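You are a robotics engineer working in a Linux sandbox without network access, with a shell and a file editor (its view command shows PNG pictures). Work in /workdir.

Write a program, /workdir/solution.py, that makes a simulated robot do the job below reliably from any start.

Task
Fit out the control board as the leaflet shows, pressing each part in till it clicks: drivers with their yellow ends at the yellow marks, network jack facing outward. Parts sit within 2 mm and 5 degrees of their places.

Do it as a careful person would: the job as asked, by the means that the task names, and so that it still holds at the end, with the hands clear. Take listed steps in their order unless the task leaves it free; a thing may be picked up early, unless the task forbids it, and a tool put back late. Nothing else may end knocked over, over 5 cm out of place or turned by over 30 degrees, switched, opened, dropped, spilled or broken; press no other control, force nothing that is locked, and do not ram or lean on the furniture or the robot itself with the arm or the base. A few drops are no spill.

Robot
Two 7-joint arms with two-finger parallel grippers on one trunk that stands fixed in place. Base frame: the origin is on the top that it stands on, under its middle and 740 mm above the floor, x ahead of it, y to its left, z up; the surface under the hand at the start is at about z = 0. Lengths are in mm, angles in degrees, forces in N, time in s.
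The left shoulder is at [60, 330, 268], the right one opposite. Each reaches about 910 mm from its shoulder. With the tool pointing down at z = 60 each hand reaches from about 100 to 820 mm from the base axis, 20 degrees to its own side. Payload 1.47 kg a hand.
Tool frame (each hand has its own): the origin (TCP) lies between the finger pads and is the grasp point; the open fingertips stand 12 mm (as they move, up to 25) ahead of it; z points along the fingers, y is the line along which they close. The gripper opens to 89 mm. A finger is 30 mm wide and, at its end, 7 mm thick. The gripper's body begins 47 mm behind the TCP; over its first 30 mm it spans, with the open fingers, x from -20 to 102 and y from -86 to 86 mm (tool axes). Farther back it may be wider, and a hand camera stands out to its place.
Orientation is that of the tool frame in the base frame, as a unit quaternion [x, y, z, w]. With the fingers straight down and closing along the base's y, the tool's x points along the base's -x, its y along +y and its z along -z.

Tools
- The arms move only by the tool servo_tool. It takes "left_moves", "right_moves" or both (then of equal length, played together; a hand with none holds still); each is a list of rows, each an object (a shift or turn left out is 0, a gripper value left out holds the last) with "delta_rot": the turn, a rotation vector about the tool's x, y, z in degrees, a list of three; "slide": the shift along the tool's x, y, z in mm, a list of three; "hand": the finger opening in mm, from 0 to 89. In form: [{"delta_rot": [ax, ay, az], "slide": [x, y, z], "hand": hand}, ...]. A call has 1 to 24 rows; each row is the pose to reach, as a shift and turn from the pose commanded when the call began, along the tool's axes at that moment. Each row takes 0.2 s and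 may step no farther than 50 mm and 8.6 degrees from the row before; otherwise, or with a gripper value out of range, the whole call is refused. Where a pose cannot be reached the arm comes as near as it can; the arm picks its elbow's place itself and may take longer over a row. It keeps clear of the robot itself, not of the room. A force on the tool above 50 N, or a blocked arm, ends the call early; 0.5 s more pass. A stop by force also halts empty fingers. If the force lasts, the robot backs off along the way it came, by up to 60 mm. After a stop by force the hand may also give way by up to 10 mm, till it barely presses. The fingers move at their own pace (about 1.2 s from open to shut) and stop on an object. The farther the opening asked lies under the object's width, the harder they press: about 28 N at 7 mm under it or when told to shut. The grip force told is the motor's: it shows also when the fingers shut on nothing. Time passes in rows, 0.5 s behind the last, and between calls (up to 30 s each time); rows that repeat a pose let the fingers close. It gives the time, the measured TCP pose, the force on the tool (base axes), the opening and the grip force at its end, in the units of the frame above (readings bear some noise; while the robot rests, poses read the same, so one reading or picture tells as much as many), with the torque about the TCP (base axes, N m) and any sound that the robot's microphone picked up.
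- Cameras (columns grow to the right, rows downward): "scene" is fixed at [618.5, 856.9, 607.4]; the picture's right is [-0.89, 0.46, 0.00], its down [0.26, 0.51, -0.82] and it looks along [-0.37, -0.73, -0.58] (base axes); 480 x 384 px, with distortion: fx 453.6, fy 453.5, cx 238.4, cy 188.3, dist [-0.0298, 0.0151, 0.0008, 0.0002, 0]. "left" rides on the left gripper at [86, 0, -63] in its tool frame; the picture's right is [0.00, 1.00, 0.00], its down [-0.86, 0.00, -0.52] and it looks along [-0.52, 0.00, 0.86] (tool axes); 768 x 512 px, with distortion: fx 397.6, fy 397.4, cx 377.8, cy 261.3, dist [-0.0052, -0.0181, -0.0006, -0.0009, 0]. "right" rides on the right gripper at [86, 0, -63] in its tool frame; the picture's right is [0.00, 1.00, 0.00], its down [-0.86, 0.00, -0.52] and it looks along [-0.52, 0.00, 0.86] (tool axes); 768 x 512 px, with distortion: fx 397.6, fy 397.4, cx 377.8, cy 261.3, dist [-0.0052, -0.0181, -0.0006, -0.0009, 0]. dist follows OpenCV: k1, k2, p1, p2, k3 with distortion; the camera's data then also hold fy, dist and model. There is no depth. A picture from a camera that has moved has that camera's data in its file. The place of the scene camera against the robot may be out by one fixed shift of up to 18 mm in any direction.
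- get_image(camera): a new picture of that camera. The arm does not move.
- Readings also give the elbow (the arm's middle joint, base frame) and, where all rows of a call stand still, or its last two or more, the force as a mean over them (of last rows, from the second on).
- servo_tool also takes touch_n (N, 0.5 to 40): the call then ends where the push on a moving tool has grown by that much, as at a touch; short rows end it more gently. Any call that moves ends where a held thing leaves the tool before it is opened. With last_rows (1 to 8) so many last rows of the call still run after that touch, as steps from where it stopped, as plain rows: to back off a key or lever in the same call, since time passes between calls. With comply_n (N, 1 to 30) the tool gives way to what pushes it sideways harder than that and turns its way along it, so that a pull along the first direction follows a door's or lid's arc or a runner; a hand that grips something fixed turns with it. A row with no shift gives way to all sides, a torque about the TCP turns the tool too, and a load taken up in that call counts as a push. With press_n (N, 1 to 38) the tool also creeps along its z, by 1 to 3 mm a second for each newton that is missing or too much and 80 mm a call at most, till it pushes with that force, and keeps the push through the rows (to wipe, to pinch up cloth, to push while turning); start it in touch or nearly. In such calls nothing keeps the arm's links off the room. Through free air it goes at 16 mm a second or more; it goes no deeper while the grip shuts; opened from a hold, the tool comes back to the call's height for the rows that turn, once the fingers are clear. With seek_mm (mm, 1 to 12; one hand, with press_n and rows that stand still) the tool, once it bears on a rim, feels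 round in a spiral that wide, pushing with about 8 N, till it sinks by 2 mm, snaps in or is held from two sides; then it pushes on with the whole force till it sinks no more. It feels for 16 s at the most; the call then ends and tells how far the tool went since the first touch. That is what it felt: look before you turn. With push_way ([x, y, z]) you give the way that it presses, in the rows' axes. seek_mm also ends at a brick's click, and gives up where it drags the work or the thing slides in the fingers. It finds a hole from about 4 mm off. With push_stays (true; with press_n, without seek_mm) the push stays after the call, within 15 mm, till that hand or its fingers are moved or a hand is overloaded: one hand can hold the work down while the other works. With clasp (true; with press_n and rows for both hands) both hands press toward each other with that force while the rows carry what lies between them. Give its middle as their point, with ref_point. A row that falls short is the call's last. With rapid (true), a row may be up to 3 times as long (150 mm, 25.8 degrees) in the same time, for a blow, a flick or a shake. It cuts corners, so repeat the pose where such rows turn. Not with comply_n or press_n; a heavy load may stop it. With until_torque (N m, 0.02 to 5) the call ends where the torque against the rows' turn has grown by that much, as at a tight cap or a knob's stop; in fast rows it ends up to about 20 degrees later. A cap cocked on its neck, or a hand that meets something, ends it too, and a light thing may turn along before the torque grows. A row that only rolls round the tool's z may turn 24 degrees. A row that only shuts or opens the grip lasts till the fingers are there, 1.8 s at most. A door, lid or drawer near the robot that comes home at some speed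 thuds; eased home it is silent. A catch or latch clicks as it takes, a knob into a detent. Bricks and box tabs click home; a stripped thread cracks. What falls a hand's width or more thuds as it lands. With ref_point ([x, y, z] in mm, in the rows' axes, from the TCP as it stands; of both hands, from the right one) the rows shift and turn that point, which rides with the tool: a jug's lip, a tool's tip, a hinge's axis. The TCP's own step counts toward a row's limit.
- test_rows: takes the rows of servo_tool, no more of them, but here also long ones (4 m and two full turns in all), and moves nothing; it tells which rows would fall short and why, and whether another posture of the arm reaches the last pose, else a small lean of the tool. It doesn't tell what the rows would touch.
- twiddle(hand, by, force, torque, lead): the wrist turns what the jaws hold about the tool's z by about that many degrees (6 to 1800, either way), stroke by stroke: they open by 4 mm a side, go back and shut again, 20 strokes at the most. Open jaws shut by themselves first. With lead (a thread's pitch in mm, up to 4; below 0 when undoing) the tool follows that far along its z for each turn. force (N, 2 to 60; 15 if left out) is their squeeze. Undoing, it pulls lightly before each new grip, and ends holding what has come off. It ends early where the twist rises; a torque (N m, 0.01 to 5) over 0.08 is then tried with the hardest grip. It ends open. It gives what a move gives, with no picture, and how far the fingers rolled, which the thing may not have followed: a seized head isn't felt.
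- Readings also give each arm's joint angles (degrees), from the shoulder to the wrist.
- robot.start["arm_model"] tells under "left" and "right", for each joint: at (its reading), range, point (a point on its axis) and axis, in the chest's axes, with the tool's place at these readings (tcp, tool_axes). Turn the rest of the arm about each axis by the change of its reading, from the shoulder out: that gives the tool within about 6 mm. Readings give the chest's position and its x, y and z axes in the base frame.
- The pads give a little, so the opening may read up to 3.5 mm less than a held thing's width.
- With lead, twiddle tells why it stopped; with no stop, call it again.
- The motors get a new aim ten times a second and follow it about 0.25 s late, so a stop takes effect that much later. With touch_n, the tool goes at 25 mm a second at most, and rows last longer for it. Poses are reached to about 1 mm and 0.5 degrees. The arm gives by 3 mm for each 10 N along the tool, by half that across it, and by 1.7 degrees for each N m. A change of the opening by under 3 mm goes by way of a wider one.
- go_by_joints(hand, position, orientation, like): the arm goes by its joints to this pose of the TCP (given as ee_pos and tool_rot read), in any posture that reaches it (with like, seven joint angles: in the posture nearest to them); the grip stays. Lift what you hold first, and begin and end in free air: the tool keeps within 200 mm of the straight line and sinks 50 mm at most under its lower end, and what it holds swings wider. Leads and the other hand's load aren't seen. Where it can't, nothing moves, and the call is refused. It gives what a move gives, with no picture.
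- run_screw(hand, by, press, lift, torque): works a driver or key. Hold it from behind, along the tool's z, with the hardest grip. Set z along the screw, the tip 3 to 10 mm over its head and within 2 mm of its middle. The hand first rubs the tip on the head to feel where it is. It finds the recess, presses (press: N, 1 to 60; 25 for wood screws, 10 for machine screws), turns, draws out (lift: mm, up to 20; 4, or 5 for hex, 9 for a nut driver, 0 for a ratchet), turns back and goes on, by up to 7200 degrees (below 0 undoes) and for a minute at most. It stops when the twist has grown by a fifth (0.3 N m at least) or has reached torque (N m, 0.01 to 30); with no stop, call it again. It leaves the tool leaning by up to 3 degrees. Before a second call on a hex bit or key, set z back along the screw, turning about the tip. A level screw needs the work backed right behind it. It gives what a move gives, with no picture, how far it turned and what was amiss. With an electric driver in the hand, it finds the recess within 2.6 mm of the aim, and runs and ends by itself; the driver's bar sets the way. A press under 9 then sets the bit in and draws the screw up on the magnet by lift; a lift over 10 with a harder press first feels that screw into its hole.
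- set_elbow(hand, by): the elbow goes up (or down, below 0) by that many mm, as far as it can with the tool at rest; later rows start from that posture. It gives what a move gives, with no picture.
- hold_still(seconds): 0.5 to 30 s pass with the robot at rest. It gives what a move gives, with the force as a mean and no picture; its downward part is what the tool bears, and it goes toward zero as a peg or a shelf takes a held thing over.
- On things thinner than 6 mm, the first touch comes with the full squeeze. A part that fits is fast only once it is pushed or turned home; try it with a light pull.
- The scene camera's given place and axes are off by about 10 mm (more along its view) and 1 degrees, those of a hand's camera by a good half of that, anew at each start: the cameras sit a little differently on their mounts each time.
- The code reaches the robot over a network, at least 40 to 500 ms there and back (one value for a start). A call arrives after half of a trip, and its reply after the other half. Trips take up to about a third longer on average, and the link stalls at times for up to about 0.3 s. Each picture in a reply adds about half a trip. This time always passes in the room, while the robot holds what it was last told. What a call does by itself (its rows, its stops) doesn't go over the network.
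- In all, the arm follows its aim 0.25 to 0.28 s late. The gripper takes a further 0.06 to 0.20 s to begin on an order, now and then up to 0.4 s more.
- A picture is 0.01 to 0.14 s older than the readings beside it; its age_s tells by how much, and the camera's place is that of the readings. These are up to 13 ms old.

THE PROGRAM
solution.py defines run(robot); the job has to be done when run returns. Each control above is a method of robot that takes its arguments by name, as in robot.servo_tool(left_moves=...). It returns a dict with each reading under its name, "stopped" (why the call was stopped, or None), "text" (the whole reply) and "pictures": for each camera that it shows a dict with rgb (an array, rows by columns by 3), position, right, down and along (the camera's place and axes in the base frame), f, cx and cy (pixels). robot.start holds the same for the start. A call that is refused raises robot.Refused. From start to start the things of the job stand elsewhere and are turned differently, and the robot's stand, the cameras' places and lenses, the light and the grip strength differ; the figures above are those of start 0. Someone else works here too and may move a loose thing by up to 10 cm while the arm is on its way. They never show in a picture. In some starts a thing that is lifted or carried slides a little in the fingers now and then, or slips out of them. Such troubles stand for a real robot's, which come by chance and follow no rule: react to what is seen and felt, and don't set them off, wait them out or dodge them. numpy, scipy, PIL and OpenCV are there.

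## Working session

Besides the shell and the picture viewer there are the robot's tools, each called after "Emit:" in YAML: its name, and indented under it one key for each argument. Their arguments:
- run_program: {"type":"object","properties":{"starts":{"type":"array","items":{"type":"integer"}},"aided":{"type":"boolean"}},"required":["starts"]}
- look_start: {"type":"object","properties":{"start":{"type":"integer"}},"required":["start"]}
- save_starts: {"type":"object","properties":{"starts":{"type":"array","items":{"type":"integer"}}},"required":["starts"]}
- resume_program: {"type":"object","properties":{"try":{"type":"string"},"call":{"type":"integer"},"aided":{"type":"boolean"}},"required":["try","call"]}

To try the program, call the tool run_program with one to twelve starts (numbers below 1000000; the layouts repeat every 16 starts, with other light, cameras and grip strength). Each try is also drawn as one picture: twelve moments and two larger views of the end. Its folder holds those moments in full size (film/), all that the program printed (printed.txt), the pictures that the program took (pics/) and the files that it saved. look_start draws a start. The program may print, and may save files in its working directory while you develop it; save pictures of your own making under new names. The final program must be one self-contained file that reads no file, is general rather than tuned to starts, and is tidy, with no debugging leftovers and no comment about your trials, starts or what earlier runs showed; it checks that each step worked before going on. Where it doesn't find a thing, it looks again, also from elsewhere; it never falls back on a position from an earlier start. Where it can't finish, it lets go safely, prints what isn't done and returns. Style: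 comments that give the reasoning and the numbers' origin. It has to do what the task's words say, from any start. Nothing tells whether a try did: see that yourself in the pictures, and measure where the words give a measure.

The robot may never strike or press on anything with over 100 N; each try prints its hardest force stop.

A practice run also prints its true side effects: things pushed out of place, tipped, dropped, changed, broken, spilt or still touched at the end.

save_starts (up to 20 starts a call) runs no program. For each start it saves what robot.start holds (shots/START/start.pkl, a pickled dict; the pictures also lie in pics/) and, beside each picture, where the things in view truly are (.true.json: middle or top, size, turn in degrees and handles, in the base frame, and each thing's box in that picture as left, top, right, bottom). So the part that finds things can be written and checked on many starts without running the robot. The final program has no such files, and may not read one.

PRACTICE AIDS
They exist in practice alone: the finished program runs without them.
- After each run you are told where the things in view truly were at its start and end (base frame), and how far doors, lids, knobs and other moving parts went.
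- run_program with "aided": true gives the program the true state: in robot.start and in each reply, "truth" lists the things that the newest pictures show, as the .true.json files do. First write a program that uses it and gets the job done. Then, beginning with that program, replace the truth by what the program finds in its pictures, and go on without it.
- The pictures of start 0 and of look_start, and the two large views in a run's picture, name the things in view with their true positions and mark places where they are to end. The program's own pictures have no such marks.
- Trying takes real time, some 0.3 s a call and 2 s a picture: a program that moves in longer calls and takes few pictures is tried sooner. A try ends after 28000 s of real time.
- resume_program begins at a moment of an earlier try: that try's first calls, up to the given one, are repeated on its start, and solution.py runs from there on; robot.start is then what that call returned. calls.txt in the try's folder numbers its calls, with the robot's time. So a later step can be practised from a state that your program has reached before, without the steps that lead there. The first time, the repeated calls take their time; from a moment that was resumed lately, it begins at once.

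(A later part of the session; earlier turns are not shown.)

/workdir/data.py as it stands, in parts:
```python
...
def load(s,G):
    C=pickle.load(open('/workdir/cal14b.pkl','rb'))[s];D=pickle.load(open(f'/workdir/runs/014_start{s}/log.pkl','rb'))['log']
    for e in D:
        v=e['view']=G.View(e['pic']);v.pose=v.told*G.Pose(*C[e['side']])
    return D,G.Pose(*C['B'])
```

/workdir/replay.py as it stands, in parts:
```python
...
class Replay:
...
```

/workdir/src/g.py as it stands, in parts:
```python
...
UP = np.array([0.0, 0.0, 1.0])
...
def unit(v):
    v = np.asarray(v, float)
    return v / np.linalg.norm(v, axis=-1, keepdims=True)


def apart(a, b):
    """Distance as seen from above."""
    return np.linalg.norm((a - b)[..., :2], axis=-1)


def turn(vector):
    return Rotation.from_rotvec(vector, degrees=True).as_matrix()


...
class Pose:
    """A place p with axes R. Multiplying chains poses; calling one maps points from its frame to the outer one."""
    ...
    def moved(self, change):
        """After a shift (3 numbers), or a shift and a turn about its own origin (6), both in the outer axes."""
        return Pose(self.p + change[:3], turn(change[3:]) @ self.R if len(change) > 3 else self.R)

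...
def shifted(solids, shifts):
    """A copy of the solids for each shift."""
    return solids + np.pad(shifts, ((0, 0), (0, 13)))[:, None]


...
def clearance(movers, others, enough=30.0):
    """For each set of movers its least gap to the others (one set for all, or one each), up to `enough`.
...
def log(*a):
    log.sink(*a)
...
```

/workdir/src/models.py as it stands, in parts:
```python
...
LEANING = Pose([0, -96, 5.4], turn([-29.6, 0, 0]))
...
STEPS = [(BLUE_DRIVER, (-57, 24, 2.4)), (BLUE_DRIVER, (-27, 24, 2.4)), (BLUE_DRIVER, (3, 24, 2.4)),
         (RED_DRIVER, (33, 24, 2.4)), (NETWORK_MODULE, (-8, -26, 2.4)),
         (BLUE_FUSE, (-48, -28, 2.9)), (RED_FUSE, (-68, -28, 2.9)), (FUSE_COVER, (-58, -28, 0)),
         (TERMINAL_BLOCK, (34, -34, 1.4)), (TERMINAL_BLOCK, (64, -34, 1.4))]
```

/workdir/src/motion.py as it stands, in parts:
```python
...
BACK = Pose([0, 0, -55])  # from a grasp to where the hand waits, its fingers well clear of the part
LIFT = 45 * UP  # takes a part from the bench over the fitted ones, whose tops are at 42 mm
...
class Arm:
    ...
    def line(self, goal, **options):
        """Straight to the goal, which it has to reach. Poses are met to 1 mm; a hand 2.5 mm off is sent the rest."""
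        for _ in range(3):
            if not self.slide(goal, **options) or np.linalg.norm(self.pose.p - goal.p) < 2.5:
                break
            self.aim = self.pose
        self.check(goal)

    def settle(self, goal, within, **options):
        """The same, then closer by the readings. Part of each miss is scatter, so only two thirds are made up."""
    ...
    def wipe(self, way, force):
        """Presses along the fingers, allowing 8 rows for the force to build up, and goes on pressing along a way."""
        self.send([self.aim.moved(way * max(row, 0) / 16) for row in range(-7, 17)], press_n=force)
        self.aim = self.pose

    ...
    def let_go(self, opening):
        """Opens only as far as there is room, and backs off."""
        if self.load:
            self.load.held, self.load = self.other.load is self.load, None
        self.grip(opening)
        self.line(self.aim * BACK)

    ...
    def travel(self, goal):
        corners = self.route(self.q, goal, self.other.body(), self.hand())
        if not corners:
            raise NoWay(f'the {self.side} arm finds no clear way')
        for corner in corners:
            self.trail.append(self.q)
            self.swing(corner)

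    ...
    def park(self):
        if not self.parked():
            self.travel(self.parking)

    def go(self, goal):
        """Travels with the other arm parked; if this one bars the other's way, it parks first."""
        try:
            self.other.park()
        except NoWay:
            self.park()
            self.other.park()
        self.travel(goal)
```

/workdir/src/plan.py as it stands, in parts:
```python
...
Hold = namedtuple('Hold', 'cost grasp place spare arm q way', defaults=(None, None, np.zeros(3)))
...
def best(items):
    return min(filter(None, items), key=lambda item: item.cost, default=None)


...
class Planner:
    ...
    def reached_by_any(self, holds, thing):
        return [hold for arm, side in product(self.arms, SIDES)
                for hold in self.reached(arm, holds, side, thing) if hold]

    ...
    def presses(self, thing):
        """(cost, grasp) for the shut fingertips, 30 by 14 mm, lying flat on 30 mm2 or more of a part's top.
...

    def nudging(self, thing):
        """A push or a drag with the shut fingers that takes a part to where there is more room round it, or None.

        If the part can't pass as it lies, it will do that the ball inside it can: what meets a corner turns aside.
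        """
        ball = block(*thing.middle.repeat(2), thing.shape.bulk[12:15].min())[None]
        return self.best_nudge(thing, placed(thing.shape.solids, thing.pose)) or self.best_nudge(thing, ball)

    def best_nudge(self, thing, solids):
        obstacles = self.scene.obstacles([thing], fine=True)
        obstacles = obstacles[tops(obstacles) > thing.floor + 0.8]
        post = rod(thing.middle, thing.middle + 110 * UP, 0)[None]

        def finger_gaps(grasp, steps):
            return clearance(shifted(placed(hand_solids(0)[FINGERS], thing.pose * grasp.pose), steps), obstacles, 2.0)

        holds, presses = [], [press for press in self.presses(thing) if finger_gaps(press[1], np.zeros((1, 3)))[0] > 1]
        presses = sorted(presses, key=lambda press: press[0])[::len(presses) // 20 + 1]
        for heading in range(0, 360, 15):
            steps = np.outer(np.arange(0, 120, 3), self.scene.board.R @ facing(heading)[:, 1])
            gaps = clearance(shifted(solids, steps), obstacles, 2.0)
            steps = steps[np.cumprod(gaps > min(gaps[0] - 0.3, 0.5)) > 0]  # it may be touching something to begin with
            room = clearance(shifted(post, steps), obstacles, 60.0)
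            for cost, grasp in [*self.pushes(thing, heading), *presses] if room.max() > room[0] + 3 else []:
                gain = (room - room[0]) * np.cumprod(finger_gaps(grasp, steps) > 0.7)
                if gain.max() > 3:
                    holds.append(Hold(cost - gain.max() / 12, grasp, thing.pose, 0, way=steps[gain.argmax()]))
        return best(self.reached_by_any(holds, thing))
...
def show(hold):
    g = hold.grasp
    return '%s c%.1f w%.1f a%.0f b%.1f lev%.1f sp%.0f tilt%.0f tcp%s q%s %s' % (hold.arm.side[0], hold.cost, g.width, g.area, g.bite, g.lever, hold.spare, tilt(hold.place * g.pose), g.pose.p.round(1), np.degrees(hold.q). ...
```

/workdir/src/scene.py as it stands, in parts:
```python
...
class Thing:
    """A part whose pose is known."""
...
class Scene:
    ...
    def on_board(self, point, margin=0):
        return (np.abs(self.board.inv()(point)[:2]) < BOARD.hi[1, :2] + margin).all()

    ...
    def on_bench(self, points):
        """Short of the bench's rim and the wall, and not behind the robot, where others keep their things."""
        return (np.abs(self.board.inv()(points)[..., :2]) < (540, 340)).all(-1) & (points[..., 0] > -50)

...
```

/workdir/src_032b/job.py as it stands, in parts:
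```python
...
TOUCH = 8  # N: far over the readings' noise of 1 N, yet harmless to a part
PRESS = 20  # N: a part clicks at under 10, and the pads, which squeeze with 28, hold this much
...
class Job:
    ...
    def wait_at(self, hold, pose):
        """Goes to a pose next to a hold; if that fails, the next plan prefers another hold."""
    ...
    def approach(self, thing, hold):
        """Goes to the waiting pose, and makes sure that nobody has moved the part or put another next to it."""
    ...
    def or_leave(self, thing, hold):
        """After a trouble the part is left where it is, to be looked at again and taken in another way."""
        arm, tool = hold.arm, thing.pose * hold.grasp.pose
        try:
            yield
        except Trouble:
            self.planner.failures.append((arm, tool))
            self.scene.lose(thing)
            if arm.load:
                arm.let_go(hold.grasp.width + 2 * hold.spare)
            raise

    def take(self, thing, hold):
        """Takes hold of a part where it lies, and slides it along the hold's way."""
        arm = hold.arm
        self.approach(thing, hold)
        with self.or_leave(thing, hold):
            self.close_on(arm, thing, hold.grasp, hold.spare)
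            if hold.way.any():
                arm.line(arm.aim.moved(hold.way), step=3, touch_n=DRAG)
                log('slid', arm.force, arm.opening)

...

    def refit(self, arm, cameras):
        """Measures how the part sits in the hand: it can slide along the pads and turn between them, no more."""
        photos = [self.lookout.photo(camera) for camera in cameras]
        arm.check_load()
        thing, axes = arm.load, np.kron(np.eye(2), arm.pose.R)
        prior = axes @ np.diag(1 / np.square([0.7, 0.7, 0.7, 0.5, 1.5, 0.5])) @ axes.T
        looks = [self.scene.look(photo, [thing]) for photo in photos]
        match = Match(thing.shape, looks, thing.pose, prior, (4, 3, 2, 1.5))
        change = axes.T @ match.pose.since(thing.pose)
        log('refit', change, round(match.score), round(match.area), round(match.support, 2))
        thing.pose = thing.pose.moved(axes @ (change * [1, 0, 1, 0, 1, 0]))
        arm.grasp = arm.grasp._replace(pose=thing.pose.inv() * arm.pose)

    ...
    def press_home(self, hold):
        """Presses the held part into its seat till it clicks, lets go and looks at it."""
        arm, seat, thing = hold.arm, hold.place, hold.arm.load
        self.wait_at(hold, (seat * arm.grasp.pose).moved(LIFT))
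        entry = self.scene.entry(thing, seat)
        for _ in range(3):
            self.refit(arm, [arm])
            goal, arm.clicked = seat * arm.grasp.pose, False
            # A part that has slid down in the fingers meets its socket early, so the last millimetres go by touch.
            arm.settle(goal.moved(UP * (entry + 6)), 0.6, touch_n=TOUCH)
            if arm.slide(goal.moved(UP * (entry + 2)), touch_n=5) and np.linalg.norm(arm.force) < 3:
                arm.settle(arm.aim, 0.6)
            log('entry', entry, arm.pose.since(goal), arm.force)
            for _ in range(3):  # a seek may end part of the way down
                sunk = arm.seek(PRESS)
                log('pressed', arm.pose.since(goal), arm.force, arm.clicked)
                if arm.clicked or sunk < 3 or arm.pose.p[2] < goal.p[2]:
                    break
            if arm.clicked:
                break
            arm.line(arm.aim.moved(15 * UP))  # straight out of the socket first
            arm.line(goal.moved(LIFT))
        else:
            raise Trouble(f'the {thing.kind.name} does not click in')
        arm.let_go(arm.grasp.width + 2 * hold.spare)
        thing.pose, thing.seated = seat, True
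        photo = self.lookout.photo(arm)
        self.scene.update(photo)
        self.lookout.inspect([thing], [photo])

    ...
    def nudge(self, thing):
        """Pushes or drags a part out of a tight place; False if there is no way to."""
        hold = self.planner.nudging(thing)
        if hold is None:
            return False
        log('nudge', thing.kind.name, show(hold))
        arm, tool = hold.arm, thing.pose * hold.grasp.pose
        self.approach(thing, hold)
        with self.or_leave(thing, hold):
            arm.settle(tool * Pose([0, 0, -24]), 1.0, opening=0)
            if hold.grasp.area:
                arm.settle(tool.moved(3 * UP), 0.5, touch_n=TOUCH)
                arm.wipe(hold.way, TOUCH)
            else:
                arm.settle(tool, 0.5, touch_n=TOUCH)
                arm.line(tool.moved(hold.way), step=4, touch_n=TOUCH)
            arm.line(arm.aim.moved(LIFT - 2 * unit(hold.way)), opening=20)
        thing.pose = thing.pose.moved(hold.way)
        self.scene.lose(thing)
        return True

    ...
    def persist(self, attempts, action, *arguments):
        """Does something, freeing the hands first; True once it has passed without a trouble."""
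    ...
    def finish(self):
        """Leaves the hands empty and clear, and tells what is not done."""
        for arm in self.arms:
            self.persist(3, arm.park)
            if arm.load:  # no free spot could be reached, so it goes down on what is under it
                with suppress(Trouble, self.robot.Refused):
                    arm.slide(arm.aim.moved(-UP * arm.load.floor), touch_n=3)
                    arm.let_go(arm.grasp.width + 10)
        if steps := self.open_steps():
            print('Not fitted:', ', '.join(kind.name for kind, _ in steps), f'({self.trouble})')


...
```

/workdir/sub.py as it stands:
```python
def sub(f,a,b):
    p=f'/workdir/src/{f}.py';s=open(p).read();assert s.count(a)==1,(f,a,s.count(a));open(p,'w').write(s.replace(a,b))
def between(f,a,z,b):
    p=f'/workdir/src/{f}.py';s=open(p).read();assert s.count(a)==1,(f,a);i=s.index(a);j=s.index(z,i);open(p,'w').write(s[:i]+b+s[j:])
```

```bash
cd /workdir && cat src/models.py | sed -n 1,144p; ls runs | tail -15
```

```text
from g import *

# ---------------------------------------------------------------------------------------------------------------------
# The things of the job. Their sizes are measured from close photos, to about 0.3 mm for the parts and sockets.
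# ---------------------------------------------------------------------------------------------------------------------

MATERIALS = (UNKNOWN, TABLE, PCB, PLATE, BLACK, RACK, SHINY, MIRROR,
             PAPER, SMOKE, YELLOW, GREEN, NAVY, BLUE, SKY, RED, SHADE) = range(17)


def box(material, x, y, width, length, z0, z1, sharp=True):
    """A piece of a shape; `sharp` tells whether its edges show well enough to be fitted."""
    return material, sharp, block(x - width / 2, x + width / 2, y - length / 2, y + length / 2, z0, z1)


class Shape:
    """A thing made of boxes; `step` is the spacing of the samples by which it is compared with photos."""

    def __init__(self, boxes, step):
        self.material, self.sharp, self.solids = (np.array(column) for column in zip(*boxes))
        self.step = step
        self.lo, self.hi = self.solids[:, :3] - self.solids[:, 12:15], self.solids[:, :3] + self.solids[:, 12:15]
        self.corners = np.concatenate([np.where(pick, self.hi, self.lo) for pick in product((0, 1), repeat=3)])
        self.bulk = block(*np.c_[self.lo.min(0), self.hi.max(0)].ravel())
        self.middle, self.radius = self.bulk[:3], np.linalg.norm(self.bulk[12:15])

    @staticmethod
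    def spaced(lo, hi, step):
        """The middles and the length of equal pieces about a step long."""
        n = max(1, round((hi - lo) / step))
        return lo + (np.arange(n) + 0.5) * (hi - lo) / n, (hi - lo) / n

    @cached_property
    def edges(self):
        """Pieces of the edges: their middles and half their run."""
        middles, halves = [], []
        for lo, hi in zip(self.lo[self.sharp], self.hi[self.sharp]):
            for axis in np.flatnonzero(hi - lo > 2):
                places, length = self.spaced(lo[axis], hi[axis], self.step)
                for place, pick in product(places, product((0, 1), repeat=2)):
                    middles.append(np.where(np.insert(pick, axis, 0), hi, lo))
                    middles[-1][axis] = place
                    halves.append(np.eye(3)[axis] * length / 2)
        # Where two boxes share an edge, to within half a millimetre, it counts once.
        _, first = np.unique(np.round(np.array(middles) * 2.1), axis=0, return_index=True)
        return np.array(middles)[first], np.array(halves)[first]

    @cached_property
    def skin(self):
        """Patches of the outer surface: their middles, their normals (as long as their area) and their materials."""
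        patches = []
        for lo, hi, material in zip(self.lo, self.hi, self.material):
            for axis, side in product(range(3), (-1, 1)):
                (first, a), (second, b) = (self.spaced(lo[k], hi[k], 0.7 * self.step) for k in range(3) if k != axis)
                level = (hi if side > 0 else lo)[axis] + 0.02 * side
                patches += [(*np.insert(place, axis, level), *np.eye(3)[axis] * side * a * b, material)
                            for place in product(first, second) if a * b > 0.5]
        patches = np.array(patches)
        buried = ((patches[:, None, :3] > self.lo) & (patches[:, None, :3] < self.hi)).all(2).any(1)
        patches = patches[~buried & (patches[:, 6] != UNKNOWN)]
        return patches[:, :3], patches[:, 3:6], patches[:, 6].astype(int)


# A part's origin is under its middle, at the tips of its pins, and in its seat its axes are the board's. The end
# that the task speaks of (a driver's yellow end, the jack's mouth, a terminal's wire holes) faces -y.

def driver(colour):
    """Circuit board, yellow end, heat sink with five fins, and two headers with their pins."""
    return Shape([box(SHINY, 0, 0, 15.3, 20.4, 8.5, 10), box(YELLOW, 0, -7.85, 13.9, 4.3, 10, 14),
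                  box(colour, 0, 2.65, 14, 14.1, 10, 11.5, False)]
                 + [box(colour, x, 2.65, 1.2, 14.1, 10, 21.7) for x in np.linspace(-6.4, 6.4, 5)]
                 + [box(BLACK, x, 0, 2.5, 20.4, 6, 8.5, False) for x in (-6.35, 6.35)]
                 + [box(UNKNOWN, x, 0, 0.7, 18.4, 0, 6, False) for x in (-6.35, 6.35)], 3.5)


def fuse(colour):
    """Body, head and two blades."""
    return Shape([box(colour, 0, 0, 4, 18.4, 6.7, 17), box(colour, 0, 0, 4.7, 19, 17, 19)]
                 + [box(SHINY, 0, y, 0.8, 5.2, 0, 6.7) for y in (-4.65, 4.65)], 2.6)


# Circuit board, jack (whose walls mirror their surroundings) with its black back, and two headers with their pins.
NETWORK = Shape([box(NAVY, 0, 0, 24, 26, 8.5, 10), box(MIRROR, 0, -2.5, 15.7, 20.9, 10, 23.4),
                 box(BLACK, 0, 7.9, 12, 0.2, 12, 20.8)]
                + [box(BLACK, x, 0, 2.5, 15.3, 6, 8.5, False) for x in (-10, 10)]
                + [box(UNKNOWN, x, 0, 0.7, 13.4, 0, 6, False) for x in (-10, 10)], 3.5)
# Body, plug, two wire holes and two screws.
TERMINAL = Shape([box(GREEN, 0, 0, 15.8, 12.7, 7.8, 21.6), box(GREEN, 0, -0.2, 14.4, 7, 0, 7.8)]
                 + [box(BLACK, x, -6, 4, 0.8, 10.6, 15.4) for x in (-3.8, 3.8)]
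                 + [box(SHINY, x, 1, 3.8, 3.8, 21, 21.9) for x in (-3.8, 3.8)], 3)
# The cover is found as a plain box; its roof and its two pairs of walls tell which side is open.
COVER = Shape([box(SMOKE, 0, 0, 35.6, 27.5, 0, 25.7)], 4.5)
COVER_WALLS = ([block(-17.8, 17.8, -13.75, 13.75, 24.2, 25.7)],
               [block(16.3 * side, 17.8 * side, -13.75, 13.75, 0, 25.7) for side in (-1, 1)],
               [block(-17.8, 17.8, 12.25 * side, 13.75 * side, 0, 25.7) for side in (-1, 1)])

# The board's origin is the middle of its PCB's top, this high over the bench; +y points to the row of drivers.
PCB_TOP = 15.6
BOARD = Shape([box(PCB, 0, 0, 175.6, 103.7, -1.6, 0), box(PLATE, 0, 0, 204, 116, -PCB_TOP, -8.4),
               box(BLACK, -58, -27.9, 30.7, 22.8, 0, 9.1),  # fuse holder
               box(BLACK, -8, -25.9, 25.5, 18, 0, 8.4),  # network socket
               box(BLACK, 65, 0, 14.2, 14.2, 0, 0.45)]  # processor
              + [box(GREEN, x, -34, 19.8, 11.9, 0, 8.9) for x in (34, 64)]  # terminal sockets
              + [box(SHINY, x, y, 8, 8, 0, 10.5, False) for x in (62, 74) for y in (20, 33)]  # capacitors
              + [box(SHINY, x, y, 6, 6, 0, 2.5, False) for x in (-83, 83) for y in (-47, 47)]  # the PCB's screws
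              + [box(SHINY, x, y, 7, 7, -8.4, -6, False) for x in (-95, 95) for y in (-48, 48)]  # the plate's screws
              + [piece for x in (-57, -27, 3, 33) for piece in (  # driver sockets, yellow marks and motor plugs
                  box(BLACK, x, 23.9, 17.9, 24, 0, 8.3), box(YELLOW, x, 9.6, 18.1, 4.1, 0, 0.1),
                  box(SHINY, x, 46.15, 12.5, 4.8, 0, 6.6))], 6)

# The leaflet (an A3 sheet) leans on an easel; it and the rack for the parts are only to be kept clear of.
SHEET = Shape([box(PAPER, 0, 0.5, 420, 1, 0, 297)], 24)
LEANING = Pose([0, -96, 5.4], turn([-29.6, 0, 0]))
EASEL = np.array([block(-211, 211, -97, 97, 0, 5), block(-211, 211, -40, 97, 0, 90), block(-211, 211, 10, 97, 0, 180)])
PARTS_RACK = Shape([box(RACK, 0, 0, 91.6, 95.6, 0, 12.8)], 12)
# The bench and the wall behind it, from the point under the board, which is screwed to the bench.
BENCH, WALL = block(-560, 900, -370, 400, -100, 0), block(-900, 900, 400, 500, 0, 1500)
# The robot's middle post with its foot, in the base frame.
TRUNK = np.array([block(-15, 15, -15, 15, -30, 8, 36), block(-45, 42, -32, 32, 38, 88),
                  block(-105, 70, -28, 28, 86, 105), rod((-15, 0, 102), (-150, 0, 780), 25)])


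class Kind:
    """A sort of part. `either_way`: it fits half a turn round as well. `twin`: a turn after which it looks almost
    the same but would not fit."""

    def __init__(self, name, shape, either_way=False, twin=None):
        self.name, self.shape = name, shape
        self.turns = [Pose(), HALF_TURN] if either_way else [Pose()]
        self.twin = twin and Pose(shape.middle, turn(twin)) * Pose(-shape.middle)


BLUE_DRIVER, RED_DRIVER = Kind('blue driver', driver(BLUE)), Kind('red driver', driver(RED))
BLUE_FUSE, RED_FUSE = Kind('blue fuse', fuse(SKY), either_way=True), Kind('red fuse', fuse(RED), either_way=True)
NETWORK_MODULE = Kind('network module', NETWORK)
FUSE_COVER = Kind('fuse cover', COVER, either_way=True, twin=(180, 0, 0))
TERMINAL_BLOCK = Kind('terminal block', TERMINAL, twin=(0, 0, 180))

# The leaflet's steps in their order, each with its part's seat in the board's frame: the middle of the socket, and
# the height of the pins' tips once they are home.
STEPS = [(BLUE_DRIVER, (-57, 24, 2.4)), (BLUE_DRIVER, (-27, 24, 2.4)), (BLUE_DRIVER, (3, 24, 2.4)),
         (RED_DRIVER, (33, 24, 2.4)), (NETWORK_MODULE, (-8, -26, 2.4)),
         (BLUE_FUSE, (-48, -28, 2.9)), (RED_FUSE, (-68, -28, 2.9)), (FUSE_COVER, (-58, -28, 0)),
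         (TERMINAL_BLOCK, (34, -34, 1.4)), (TERMINAL_BLOCK, (64, -34, 1.4))]
031_start55
031_start56
031_start57
032_start53
032_start54
032_start55
032_start60
032_start61
032_start62
032_start63
032_start64
032_start65
032_start66
032_start67
032_start68
```

```bash
cd /workdir && cat build.py sub.py lg.py resume.py state.py | head -170
```

```text
# python build.py [dev] : writes solution.py, self-contained or with the logging wrapper
import re,sys
dev=len(sys.argv)>1
parts=[open(f'/workdir/src/{n}.py').read() for n in 'g models edges vision motion scene plan job'.split()]
if not dev:parts=[re.sub(r'^ *log\(.*\n','',p.split('#DEV')[0],flags=re.M) for p in parts]
src='\n\n'.join(re.sub(r'^from (g|models|edges|vision|motion|scene|plan|job) import \*\n','',p,flags=re.M).strip('\n')+'\n' for p in parts)
if dev:src='import sys;sys.path[:0]=["/workdir"];import dev\n'+src+f'\nSTRESS={sys.argv[2] if len(sys.argv)>2 else 0}'+'\n_run=run\ndef run(robot):dev.wrap(robot,_run,globals())\n'
compile(src,'solution.py','exec')
open('/workdir/solution.py','w').write(src)
def sub(f,a,b):
    p=f'/workdir/src/{f}.py';s=open(p).read();assert s.count(a)==1,(f,a,s.count(a));open(p,'w').write(s.replace(a,b))
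def between(f,a,z,b):
    p=f'/workdir/src/{f}.py';s=open(p).read();assert s.count(a)==1,(f,a);i=s.index(a);j=s.index(z,i);open(p,'w').write(s[:i]+b+s[j:])
# python lg.py run [from] [to] [pattern]
import sys,re,glob
d=glob.glob('runs/'+sys.argv[1].replace('_','_start'))[0];a=int(sys.argv[2]) if len(sys.argv)>2 else 0;b=int(sys.argv[3]) if len(sys.argv)>3 else 99999;pat=sys.argv[4] if len(sys.argv)>4 else ''
for l in open(d+'/log.txt'):
    m=re.match(r'\s*[\d.]+ #(\d+)',l)
    if m and not a<=int(m[1])<=b:continue
    if '   each' in l or not re.search(pat,l):continue
    l=re.sub(r'stopped in row \d+ \(\w+ hand\): ','',l);l=re.sub(r"; the commanded pose[^\"'\n\]]*",'',l);l=l.replace('the force on the tool changed by as much as was asked','touch').replace('it sank and bears again, or is held from two sides','sank').replace('array','')
    l=re.sub(r'\["(left|right) joints allow.*','',l);l=re.sub(r'(\d\.\d\d)\d+',r'\1',l);l=re.sub(r' +',' ',l).replace('[ ','[').replace(' ]',']').replace(',','')
    if l.strip().endswith('>> servo_tool ["touch"]'):continue
    print(l.strip()[:260])
# python resume.py STATE [code file] : solution.py that goes on from a saved state
import sys,os
os.system('python build.py dev');s=open('solution.py').read()
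body=open(sys.argv[2]).read() if len(sys.argv)>2 else 'def go(J):\n    J.lookout.get_bearings=J.clear_board=lambda:0;J.work();J.finish()\n'
s+=body+f'\ndef _run(robot):go(dev.load_state(globals(),robot,"/workdir/v/{sys.argv[1]}.state"))\n'
open('solution.py','w').write(s)
# python state.py RUN_START call [srcdir] : saves what the program knew after that call, for resuming there
import sys;sys.path[:0]=['/workdir']
from replay import *
sys.path.insert(0,'/workdir/'+(sys.argv[3] if len(sys.argv)>3 else 'src_'+sys.argv[1][:3]))
d='runs/'+sys.argv[1].replace('_','_start');n=int(sys.argv[2]);J=replay(d,n,9999);f=f'v/{sys.argv[1]}_{n}'
save_state(J,f+'.state');pickle.dump(J.robot.start,open(f+'.start','wb'))
print(f,'resume at call',sum(not isinstance(c[2],str) for c in J.robot.calls[:n]),[(t.kind.name,t.middle.round()) for t in J.scene.loose()])
```

```bash
cd /workdir && python lg.py 032_68 255 276 | cut -c1-220; sed -n 262,275p runs/032_start68/calls.txt | cut -c1-200; cat dev.py | head -90
```

```text
501.3 #255 >> servo_tool ['the left tool went since the first touch: [-3.5 3.6 -2.0]']
501.3 #255 pressed [-2.85 3.51 3.16 -0.18 0.12 0.97] [-2.4 -1.7 7.6] False
508.4 #256 >> servo_tool ['the left tool went since the first touch: [0.2 -3.6 -0.7]' 'sank']
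508.4 #256 pressed [-2.15 0.11 2.66 1.9 -0.86 0.35] [-0.6 0.3 2.2] False
510.5 #258 TRUE in hand [-3.35 0.52 -0.95] tilt 2/0 yaw -135/-135
510.5 #259 refit [0.16 0.22 -0.01 -0.01 -0.4 -0.03] 97 456 0.45
523.6 #268 entry 6.5 [0.46 -0.4 8.82 -0.25 0.43 -0.01] [0.3 0. -0.5]
537.1 #269 >> servo_tool ['the left tool went since the first touch: [4.0 -3.4 -5.0]' 'heard: snap' 'sank']
537.1 #269 pressed [4.56 -3.9 -2.68 -0.19 0.9 0.96] [-0.3 0.9 1.7] True
539.8 #272 confirm network module [0.5 -0.56 0.01 -0.09 -0.63 1.13] off 0.59 score 547 area 637 support 0.85
539.8 #272 ===== blue fuse (-48 -28 2.9)
539.8 #272 plan blue fuse None
539.8 #272 nudge blue fuse r c0.1 w0.0 a0 b0.0 lev0.0 sp0 tilt35 tcp[-24.1 -11.1 11.1] q[75. 24. 0. 124. 27. 62. -65.] [23. 13. 0.]
548.5 #275 confirm blue fuse [-0.06 0.07 -0.05 -1.13 -0.74 0.04] off 0.12 score 179 area 281 support 0.85
262 517.2 s servo_tool
263 518.5 s servo_tool
264 519.8 s servo_tool
265 521.1 s servo_tool
266 522.3 s servo_tool
267 523.6 s servo_tool
268 537.1 s servo_tool
269 538.5 s servo_tool
270 539.8 s servo_tool
271 540.2 s get_image
272 546.0 s go_by_joints
273 548.5 s go_by_joints
274 548.8 s get_image
275 550.9 s servo_tool
# development wrapper: logs to log.txt and records replies for offline replay
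import os
os.environ['OMP_NUM_THREADS']=os.environ['OPENBLAS_NUM_THREADS']='1'
import pickle,time,traceback,resource,numpy as np,cv2
cv2.setNumThreads(1)
np.set_printoptions(precision=2,suppress=True,linewidth=250,legacy='1.25')
def strip(r):
    r=dict(r);r['pictures']={k:{a:b for a,b in v.items() if a!='rgb'} for k,v in (r.get('pictures') or {}).items()};return r
class Rec:
    def __init__(s,robot):s.r=robot;s.start=robot.start;s.Refused=robot.Refused;s.calls=[];s.t=0;s.truth=None;s.f=open('log.txt','w')
    def __getattr__(s,name):
        def call(**k):
            try:r=getattr(s.r,name)(**k)
            except s.Refused as e:s.calls.append((name,k,str(e)));raise
            s.calls.append((name,k,strip(r)));s.t=r.get('time',s.t);s.truth=r.get('truth') if name=='get_image' else s.truth
            x=[l for l in r['text'].split('\n') if l and not l.startswith(('left_','right_','time','chest','stops so','left joints allow','right joints allow'))] if name!='get_image' else []
            if x:s.log('   >>',name,x)
            return r
        return call
    def log(s,*a):print('%6.1f #%d'%(s.t,len(s.calls)),*a,file=s.f,flush=True)
def hook(G):
    Job,log=G['Job'],G['log'];old=Job.refit
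    def refit(self,arm,photos):
        if not self.robot.truth:return old(self,arm,photos)
        T=self.robot.truth;m=arm.load.middle;R=arm.load.pose.R
        if T:
            t=min(T,key=lambda t:np.linalg.norm(t['centre']-m));log('  TRUE in hand',(t['centre']-m)@arm.pose.R,'tilt %d/%.0f yaw %d/%.0f'%(t['tilt'],np.degrees(np.arccos(R[2,2])),t['yaw'],np.degrees(np.arctan2(R[1,0],R[0,0]))))
        return old(self,arm,photos)
    Job.refit=refit
    Scene=G['Scene'];ident=Scene.identify
    def identify(self,photos,spot,kinds):
        ok=ident(self,photos,spot,kinds);T=log.sink.__self__.truth
        if T:
            m=self.things[-1].middle if ok else spot;t=min(T,key=lambda t:np.linalg.norm(t['centre']-m));R=self.things[-1].pose.R if ok else np.eye(3)
            log('  TRUE','found' if ok else 'REJECTED',t['name'],t['centre'],'off %.1f'%np.linalg.norm(t['centre']-m),'tilt %d/%.0f yaw %d/%.0f'%(t['tilt'],np.degrees(np.arccos(np.clip(R[2,2],-1,1))),t['yaw'],np.degrees(np.arctan2(R[1,0],R[0,0]))))
        return ok
    Scene.identify=identify
    if G.get('STRESS'):
        press=Job.press_home;done=set();Pose=G['Pose']
        def press_home(self,hold):
            arm=hold.arm;key=tuple(hold.place.p.round());rng=np.random.default_rng(int(abs(arm.mount.p.sum()*1e4+sum(key))))
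            if key not in done and (done.add(key) or rng.random()<G['STRESS']):
                for _ in range(20):
                    p=self.scene.board([*rng.uniform((-115,-70),(115,70)),rng.uniform(45,70)]);P=Pose(p,G['turn']([0,0,rng.uniform(-50,50)])@hold.place.R)
                    try:arm.go(arm.chain.solve([P*arm.grasp.pose],hold.q)[0])
                    except G['NoWay']:continue
                    log('STRESS drop',arm.load.kind.name,self.scene.board.inv()(p));arm.grip(arm.grasp.width+8);arm.check_load()
            return press(self,hold)
        Job.press_home=press_home
def wrap(robot,main,G):
    R=Rec(robot);G['log'].sink=R.log;t=time.process_time();hook(G)
    try:main(R)
    except BaseException:R.log(traceback.format_exc());raise
    finally:
        R.log('END cpu %.0f mem %d'%(time.process_time()-t,resource.getrusage(0).ru_maxrss/1024));pickle.dump(dict(start=strip(robot.start),calls=R.calls),open('rec.pkl','wb'))
class Hybrid:
    """Replays the first n recorded calls, then goes on with the live robot."""
    def __init__(s,robot,d,n):
        from replay import Replay
        s.live,s.rep,s.n=robot,Replay(d),n;s.start=s.rep.start;s.Refused=s.rep.Refused=robot.Refused
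    def __getattr__(s,name):return getattr(s.rep if s.rep.n<s.n else s.live,name)
def save_state(J,f):
    P=lambda p:p and (p.p,p.R);sc=J.scene
    pickle.dump(dict(fix=[P(sc.board),P(sc.sheet),P(sc.rack)],things=[(t.kind.name,P(t.pose),t.seated) for t in sc.things if not t.held],
      hints=[(h.middle,[(k.name,v) for k,v in h.fits.items()],h.distance) for h in sc.hints],unseen=sc.unseen,arms=[(P(a.mount),a.table,None,P(a.camera)) for a in J.arms]),open(f,'wb'))
def load_state(G,robot,f):
    """A Job on a resumed robot, with what an earlier try knew at that moment."""
    S=pickle.load(open(f,'rb'));P=lambda p:p and G['Pose'](*p);K={k.name:k for k,_ in G['STEPS']}
    S0=pickle.load(open(f.replace('.state','.start'),'rb'));live=robot.start;robot.start=S0;J=G['Job'](robot);sc=J.scene
    sc.board,sc.sheet,sc.rack=map(P,S['fix']);sc.unseen=S['unseen']
    for n,p,seated in S['things']:sc.things.append(G['Thing'](K[n],P(p)));sc.things[-1].seated=seated
    for m,fits,d in S['hints']:fits={K[n]:v for n,v in fits};sc.hints.append(G['Hint'](m,next(F for F in G['FAMILIES'] if set(F.kinds)==set(fits)),fits,d))
    r=robot.hold_still(seconds=.5)
    for a,(m,t,_,c) in zip(J.arms,S['arms']):a.mount,a.table=P(m),t;a.read(r);a.aim=a.pose
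    return J
```

```bash
cd /workdir && cat > solution.py <<'EOF'
import numpy as np
from scipy.spatial.transform import Rotation
def run(robot):
    r=robot.hold_still(seconds=.5)
    side=min(('left','right'),key=lambda s:np.linalg.norm(np.array(r[s+'_ee_pos'])[:2]-[341,243]))
    def net():
        t=robot.get_image(camera=side)['truth'];n=[x for x in t if 'network' in x['name'] or 'ethern' in x['name']];print([(x['name'],x['centre'],x['tilt'],x['yaw']) for x in n] or [x['name'] for x in t]);return n
    n=net();print(side,r[side+'_ee_pos'],r[side+'_tool_rot'],r[side+'_grip_width'])
    def go(r,p,hand=None,**k):
        R=Rotation.from_quat(r[side+'_tool_rot']).as_matrix();d=R.T@(np.array(p)-r[side+'_ee_pos']);m=int(np.linalg.norm(d)/10)+2
        rows=[dict(slide=(d*(i+1)/m).tolist(),**({} if hand is None else dict(hand=hand))) for i in range(m)]
        r=robot.servo_tool(**{side+'_moves':rows+rows[-1:]*2},**k);print(r[side+'_ee_pos'],r[side+'_ft_force'],r['stopped']);return r
    c=np.array(n[0]['centre']);home=np.array(r[side+'_ee_pos'])
    r=go(r,[c[0],c[1],home[2]],0);r=go(r,[c[0],c[1],41.4+25+3],0,touch_n=8)
    r=robot.servo_tool(**{side+'_moves':[{}]*12},press_n=20);print(r['text'][-300:],r[side+'_ee_pos'],r[side+'_ft_force'])
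    r=go(r,home,30);net()
EOF
```

```text
(no output)
```

Emit:
resume_program:
  try: "032_start68"
  call: 271
  aided: true

```text
start 68: the program ran to its end; ended at 546 s after 7 calls; force stops 0; side effects: none; picture: runs/033_start68/film.png
truly, at the start (base frame, mm): blue motor driver middle [572.0, 487.0, 11.0], turned 150.0 degrees; blue motor driver middle [327.0, 434.0, 11.0], turned 174.0 degrees; blue motor driver middle [584.0, 366.0, 11.0], turned 38.0 degrees; red motor driver middle [293.0, 371.0, 11.0], turned -127.0 degrees; network module middle [392.0, 147.0, 12.0], turned 16.0 degrees; red fuse middle [192.0, 283.0, 2.0], turned 74.0 degrees; blue fuse middle [90.0, 60.0, 2.0], turned -64.0 degrees; fuse cover middle [510.0, 259.0, 13.0], turned 81.0 degrees; terminal block middle [278.0, 128.0, 8.0], turned 46.0 degrees; terminal block middle [359.0, 90.0, 11.0], turned 104.0 degrees; control board leaflet middle [554.0, -2.0, 133.0], turned -134.0 degrees; fuse rack middle [240.0, 76.0, 7.0], turned -128.0 degrees
truly, at the end (base frame, mm): blue motor driver middle [390.0, 221.0, 29.0], turned -135.0 degrees; blue motor driver middle [368.0, 200.0, 29.0], turned -135.0 degrees; blue motor driver middle [411.0, 243.0, 29.0], turned -135.0 degrees; red motor driver middle [347.0, 179.0, 29.0], turned -135.0 degrees; network module middle [341.0, 243.0, 30.0], turned -135.0 degrees; red fuse middle [192.0, 283.0, 2.0], turned 74.0 degrees; blue fuse middle [90.0, 60.0, 2.0], turned -64.0 degrees; fuse cover middle [510.0, 259.0, 13.0], turned 81.0 degrees; terminal block middle [278.0, 128.0, 8.0], turned 46.0 degrees; terminal block middle [359.0, 90.0, 11.0], turned 104.0 degrees; fuse rack middle [240.0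, 76.0, 7.0], turned -128.0 degrees; control board leaflet middle [554.0, -2.0, 133.0], turned -134.0 degrees
[('network module', [341.0, 243.0, 30.0], 6, -135.0)]
left [355.0, 233.0, 108.7] [0.923, -0.383, -0.024, -0.002] 26.0
[339.4, 242.2, 108.7] [0.4, 0.3, 0.7] None
[339.9, 242.8, 69.2] [0.2, -0.2, -0.1] None
.9
right_grasp_force: 0.0
right_joint angles: [34.8, -37.8, 0.1, 122.9, 0.0, 95.1, 0.1]
right_elbow: [-53.9, -409.8, 532.0]
left joints allow a turn about the tool's z of: [190.0, -250.0]
chest position: [0.1, -0.3, 267.9]
chest axes: [[1.0, 0.0, 0.0002], [0.0, 1.0, 0.0002], [-0.0002, -0.0002, 1.0]] [340.1, 243.3, 65.8] [-8.3, 3.0, 20.8]
[355.0, 232.8, 101.1] [-0.3, 0.0, -0.9] None
[('network module', [341.0, 243.0, 30.0], 0, -135.0)]
```

```bash
cd /workdir && grep -n "def unit" -A4 src/g.py && cat > e9.py <<'EOF'
from sub import *
sub('motion','''        """Travels with the other arm parked; if this one bars the other's way, it parks first."""
        try:
            self.other.park()
        except NoWay:
            self.park()
            self.other.park()
        self.travel(goal)''','''        """Travels with the other arm parked if that can be; if this one bars the other's way, it parks first."""
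        try:
            self.other.park()
        except NoWay:
            self.park()
            with suppress(NoWay):
                self.other.park()
        self.travel(goal)''')
sub('job','''            self.persist(3, arm.park)
            if arm.load:  # no free spot could be reached, so it goes down on what is under it
                with suppress(Trouble, self.robot.Refused):
''','''            if not self.persist(3, arm.park) and arm.load and self.scene.on_bench(arm.load.middle):
                with suppress(Trouble, self.robot.Refused):  # no free spot could be reached, so it goes down here
''')
sub('plan','''            gaps = clearance(shifted(solids, steps), obstacles, 2.0)
''','''            if thing.floor > 8:  # past the board's rim it drops, and would meet what it now seems to pass over
                steps = steps[[self.scene.on_board(thing.middle + step, 8) or not step.any() for step in steps]]
            gaps = clearance(shifted(solids, steps), obstacles, 2.0)
''')
sub('plan','''    def nudging(self, thing):''','''    def levelling(self, thing):
        """The best hold for the shut fingertips on the middle of a part's top, or None."""
        return best(self.reached_by_any([Hold(cost, grasp, thing.pose, 0) for cost, grasp in self.presses(thing)
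                                         if apart(grasp.pose.p, thing.shape.middle) < 1], thing))

    def nudging(self, thing):''')
sub('job','''        arm.let_go(arm.grasp.width + 2 * hold.spare)
        thing.pose, thing.seated = seat, True
        photo = self.lookout.photo(arm)
''','''        slid = apart(arm.pose.p, goal.p) > 2  # the part has moved in the fingers, and may be home at one end only
        arm.let_go(arm.grasp.width + 2 * hold.spare)
        thing.pose, thing.seated = seat, True
        if slid and (top := self.planner.levelling(thing)):
            log('level', show(top))
            arm = top.arm
            self.wait_at(top, seat * top.grasp.pose * BACK)
            self.stroke(top, PRESS)
        photo = self.lookout.photo(arm)
''')
between('job','''        arm, tool = hold.arm, thing.pose * hold.grasp.pose
        self.approach(thing, hold)
        with self.or_leave(thing, hold):
            arm.settle(tool * Pose([0, 0, -24]), 1.0, opening=0)''','''        thing.pose = thing.pose.moved(hold.way)''','''        self.approach(thing, hold)
        with self.or_leave(thing, hold):
            self.stroke(hold, TOUCH)
''')
sub('job','''    def refit(self, arm, cameras):''','''    @staticmethod
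    def stroke(hold, force):
        """From the waiting pose the shut fingers go along the hold's way, pressing on the part or pushing it."""
        arm, tool = hold.arm, hold.place * hold.grasp.pose
        arm.settle(tool * Pose([0, 0, -24]), 1.0, opening=0)
        if hold.grasp.area:
            arm.settle(tool.moved(3 * UP), 0.5, touch_n=TOUCH)
            arm.wipe(hold.way, force)
        else:
            arm.settle(tool, 0.5, touch_n=TOUCH)
            arm.line(tool.moved(hold.way), step=4, touch_n=force)
        arm.line(arm.aim.moved(LIFT - 2 * unit(hold.way)), opening=20)

    def refit(self, arm, cameras):''')
EOF
python e9.py && sed -n 1,40p src/g.py
```

```text
32:def unit(v):
33-    v = np.asarray(v, float)
34-    return v / np.linalg.norm(v, axis=-1, keepdims=True)
35-
36-
"""Fits out the control board as its leaflet shows.

The hand cameras find the board and are calibrated on it. Loose parts show up as patches of colour, and each is
located by fitting a box model to two close photos. A planner chooses a hand and a grasp with room for the fingers
both where the part lies and in its seat; a part that lies badly is passed from hand to hand or moved to a better
place first. Each part is pressed in till it clicks and is then looked at. After any trouble the hands are freed,
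the part is sought again and the step is repeated.

Lengths are in mm, forces in N and angles in degrees; only joint angles (q) are in radians.
"""
from collections import Counter, deque, namedtuple
from contextlib import contextmanager, suppress
from functools import cache, cached_property
from itertools import cycle, islice, product, takewhile

import cv2
import numpy as np
from scipy.optimize import nnls
from scipy.sparse.csgraph import dijkstra
from scipy.spatial import ConvexHull
from scipy.spatial.transform import Rotation


# ---------------------------------------------------------------------------------------------------------------------
# Geometry
# ---------------------------------------------------------------------------------------------------------------------

UP = np.array([0.0, 0.0, 1.0])
NOTHING = np.zeros((0, 16))


def unit(v):
    v = np.asarray(v, float)
    return v / np.linalg.norm(v, axis=-1, keepdims=True)


def apart(a, b):
    """Distance as seen from above."""
    return np.linalg.norm((a - b)[..., :2], axis=-1)
```

```bash
cd /workdir && cat > e9.py <<'EOF'
from sub import *
sub('job','''            arm.line(tool.moved(hold.way), step=4, touch_n=force)
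        arm.line(arm.aim.moved(LIFT - 2 * unit(hold.way)), opening=20)
''','''            arm.line(tool.moved(hold.way), step=4, touch_n=force)
            arm.line(arm.aim.moved(-2 * unit(hold.way)))
        arm.line(arm.aim.moved(LIFT), opening=20)
''')
EOF
python e9.py
cat > tl.py <<'EOF'
# levelling holds for every seat, offline
import sys;sys.path[:0]=['/workdir']
from replay import *
sys.path.insert(0,'/workdir/src')
import job,pickle,time
from job import *
for run,shift in (('032_start68',0),('032_start53',0)):
    S=pickle.load(open(f'runs/{run}/rec.pkl','rb'))
    R=Replay('runs/'+run);J=Job(R);sc=J.scene
    sc.board=Pose([353.5,219.5,15.6] if run.endswith('68') else [283,149,15.6],turn([0,0,-135]))
    sc.sheet=Pose([554,-2,0],turn([0,0,-134]))*LEANING
    for kind,place in STEPS:
        t=Thing(kind,sc.board*Pose(place));t.seated=True;sc.things.append(t);t0=time.time()
        h=J.planner.levelling(t);print(kind.name,h and show(h),round(time.time()-t0,2))
EOF
cat replay.py | head -40; python tl.py
```

```text
# python replay.py runs/018_start0 : feeds the recorded replies to the present code in src
import sys;sys.path[:0]=['/workdir/src','/workdir']
from dev import *
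class End(BaseException):pass
class Replay:
    class Refused(Exception):pass
    def __init__(s,d,stop=None):
        s.d=d;import glob;s.files=sorted(glob.glob(d+'/pics/*.png'),key=lambda f:int(f.split('/')[-1].split('_')[0]))[3:];s.k=0;s.truth=None;R=pickle.load(open(d+'/rec.pkl','rb'));s.calls=R['calls'];s.n=0;s.t=0;s.start=s.fill(R['start'],0);s.stop=stop or len(s.calls)
    def fill(s,r,n):
        r=dict(r);P={}
        for k,v in r['pictures'].items():
            if n:f=s.files[s.k];s.k+=1;assert k in f
            else:f=f'{s.d}/pics/000_{k}.png'
            P[k]=dict(v,rgb=cv2.imread(f)[...,::-1].copy());s.file=f
        r['pictures']=P;return r
    def __getattr__(s,name):
        def call(**k):
            if s.n>=s.stop:raise End('end')
            m,kk,r=s.calls[s.n]
            if m!=name or set(k)!=set(kk):raise End(f'diverged at {s.n}: {name} {list(k)} for {m} {list(kk)}')
            s.n+=1
            if isinstance(r,str):raise s.Refused(r)
            s.t=r.get('time',s.t);s.truth=r.get('truth') if name=='get_image' else s.truth;return s.fill(r,s.n)
        return call
def replay(d,stop=None,quiet=0):
    import job;R=Replay(d,stop);job.log.sink=lambda *a:R.n>=quiet and print('%6.1f #%d'%(R.t,R.n),*a);J=job.Job(R)
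    try:J.work()
    except End as e:print(e)
    return J
if __name__=='__main__':replay(sys.argv[1],quiet=int(sys.argv[2]) if len(sys.argv)>2 else 0)
blue driver l c0.9 w0.0 a68 b0.0 lev0.0 sp0 tilt0 tcp[ 0.   0.  46.9] q[ 14.  -2.   0. 151.  -0.  32. 119.]  0.05
blue driver l c0.9 w0.0 a68 b0.0 lev0.0 sp0 tilt0 tcp[ 0.   0.  46.9] q[  18.   -5.    0.  154.   -0.   31. -147.]  0.03
blue driver l c0.9 w0.0 a68 b0.0 lev0.0 sp0 tilt0 tcp[ 0.   0.  46.9] q[  23.   -7.    0.  156.   -0.   31. -142.]  0.03
red driver l c0.9 w0.0 a68 b0.0 lev0.0 sp0 tilt0 tcp[ 0.   0.  46.9] q[  28.   -9.    0.  158.   -0.   31. -137.]  0.04
network module l c0.2 w0.0 a249 b0.0 lev0.0 sp0 tilt0 tcp[ 0.   0.  48.6] q[ 17. -16.   0. 164.  -0.  32. -58.]  0.04
blue fuse l c0.8 w0.0 a89 b0.0 lev0.0 sp0 tilt0 tcp[ 0.   0.  44.2] q[ 10. -11.   0. 160.  -0.  30.  -5.]  0.04
red fuse l c0.7 w0.0 a89 b0.0 lev0.0 sp0 tilt0 tcp[ 0.   0.  44.2] q[  7.  -9.   0. 158.  -0.  30. 142.]  0.04
fuse cover l c0.2 w0.0 a346 b0.0 lev0.0 sp0 tilt0 tcp[ 0.   0.  50.9] q[  9. -11.   0. 159.  -0.  31. 114.]  0.04
terminal block l c0.3 w0.0 a213 b0.0 lev0.0 sp0 tilt0 tcp[ 0.  -0.  47.1] q[  24.  -21.    0.  169.   -0.   32. -111.]  0.04
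terminal block l c0.3 w0.0 a213 b0.0 lev0.0 sp0 tilt0 tcp[ 0.  -0.  47.1] q[  30.  -23.    0.  170.   -0.   32. -105.]  0.03
blue driver l c0.9 w0.0 a68 b0.0 lev0.0 sp0 tilt0 tcp[ 0.   0.  46.9] q[  29.  -10.    0.  159.   -0.   31. -166.]  0.03
blue driver r c0.9 w0.0 a68 b0.0 lev0.0 sp0 tilt0 tcp[ 0.   0.  46.9] q[ 62.  27.   0. 110.  -0.  44. 167.]  0.03
blue driver r c0.9 w0.0 a68 b0.0 lev0.0 sp0 tilt0 tcp[ 0.   0.  46.9] q[ 63.  22.   0. 117.  -0.  41.  48.]  0.03
red driver r c0.9 w0.0 a68 b0.0 lev0.0 sp0 tilt0 tcp[ 0.   0.  46.9] q[ 64.  18.   0. 124.  -0.  39. 169.]  0.03
network module r c0.2 w0.0 a249 b0.0 lev0.0 sp0 tilt0 tcp[ 0.   0.  48.6] q[ 67.  26.   0. 110.  -0.  44. 142.]  0.03
blue fuse r c0.8 w0.0 a89 b0.0 lev0.0 sp0 tilt0 tcp[ 0.   0.  44.2] q[ 66.  33.   0. 100.  -0.  47.  81.]  0.03
red fuse l c0.7 w0.0 a89 b0.0 lev0.0 sp0 tilt0 tcp[ 0.   0.  44.2] q[ 24. -19.   0. 167.   0.  31. 159.]  0.03
fuse cover l c0.2 w0.0 a346 b0.0 lev0.0 sp0 tilt0 tcp[ 0.   0.  50.9] q[ 26. -20.   0. 168.   0.  32. 131.]  0.03
terminal block r c0.3 w0.0 a213 b0.0 lev0.0 sp0 tilt0 tcp[ 0.  -0.  47.1] q[ 70.  21.   0. 119.  -0.  40.  25.]  0.03
terminal block r c0.3 w0.0 a213 b0.0 lev0.0 sp0 tilt0 tcp[-0.  -0.  47.1] q[ 71.  17.   0. 125.  -0.  38.  26.]  0.04
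```

```bash
cd /workdir && cp -r src src_034 && python build.py dev 0.6 && sed -i 's/slid = apart(arm.pose.p, goal.p) > 2 /slid = apart(arm.pose.p, goal.p) > 0.8 /' solution.py && grep -n "slid = " solution.py
```

```text
2201:        slid = apart(arm.pose.p, goal.p) > 0.8  # the part has moved in the fingers, and may be home at one end only
```

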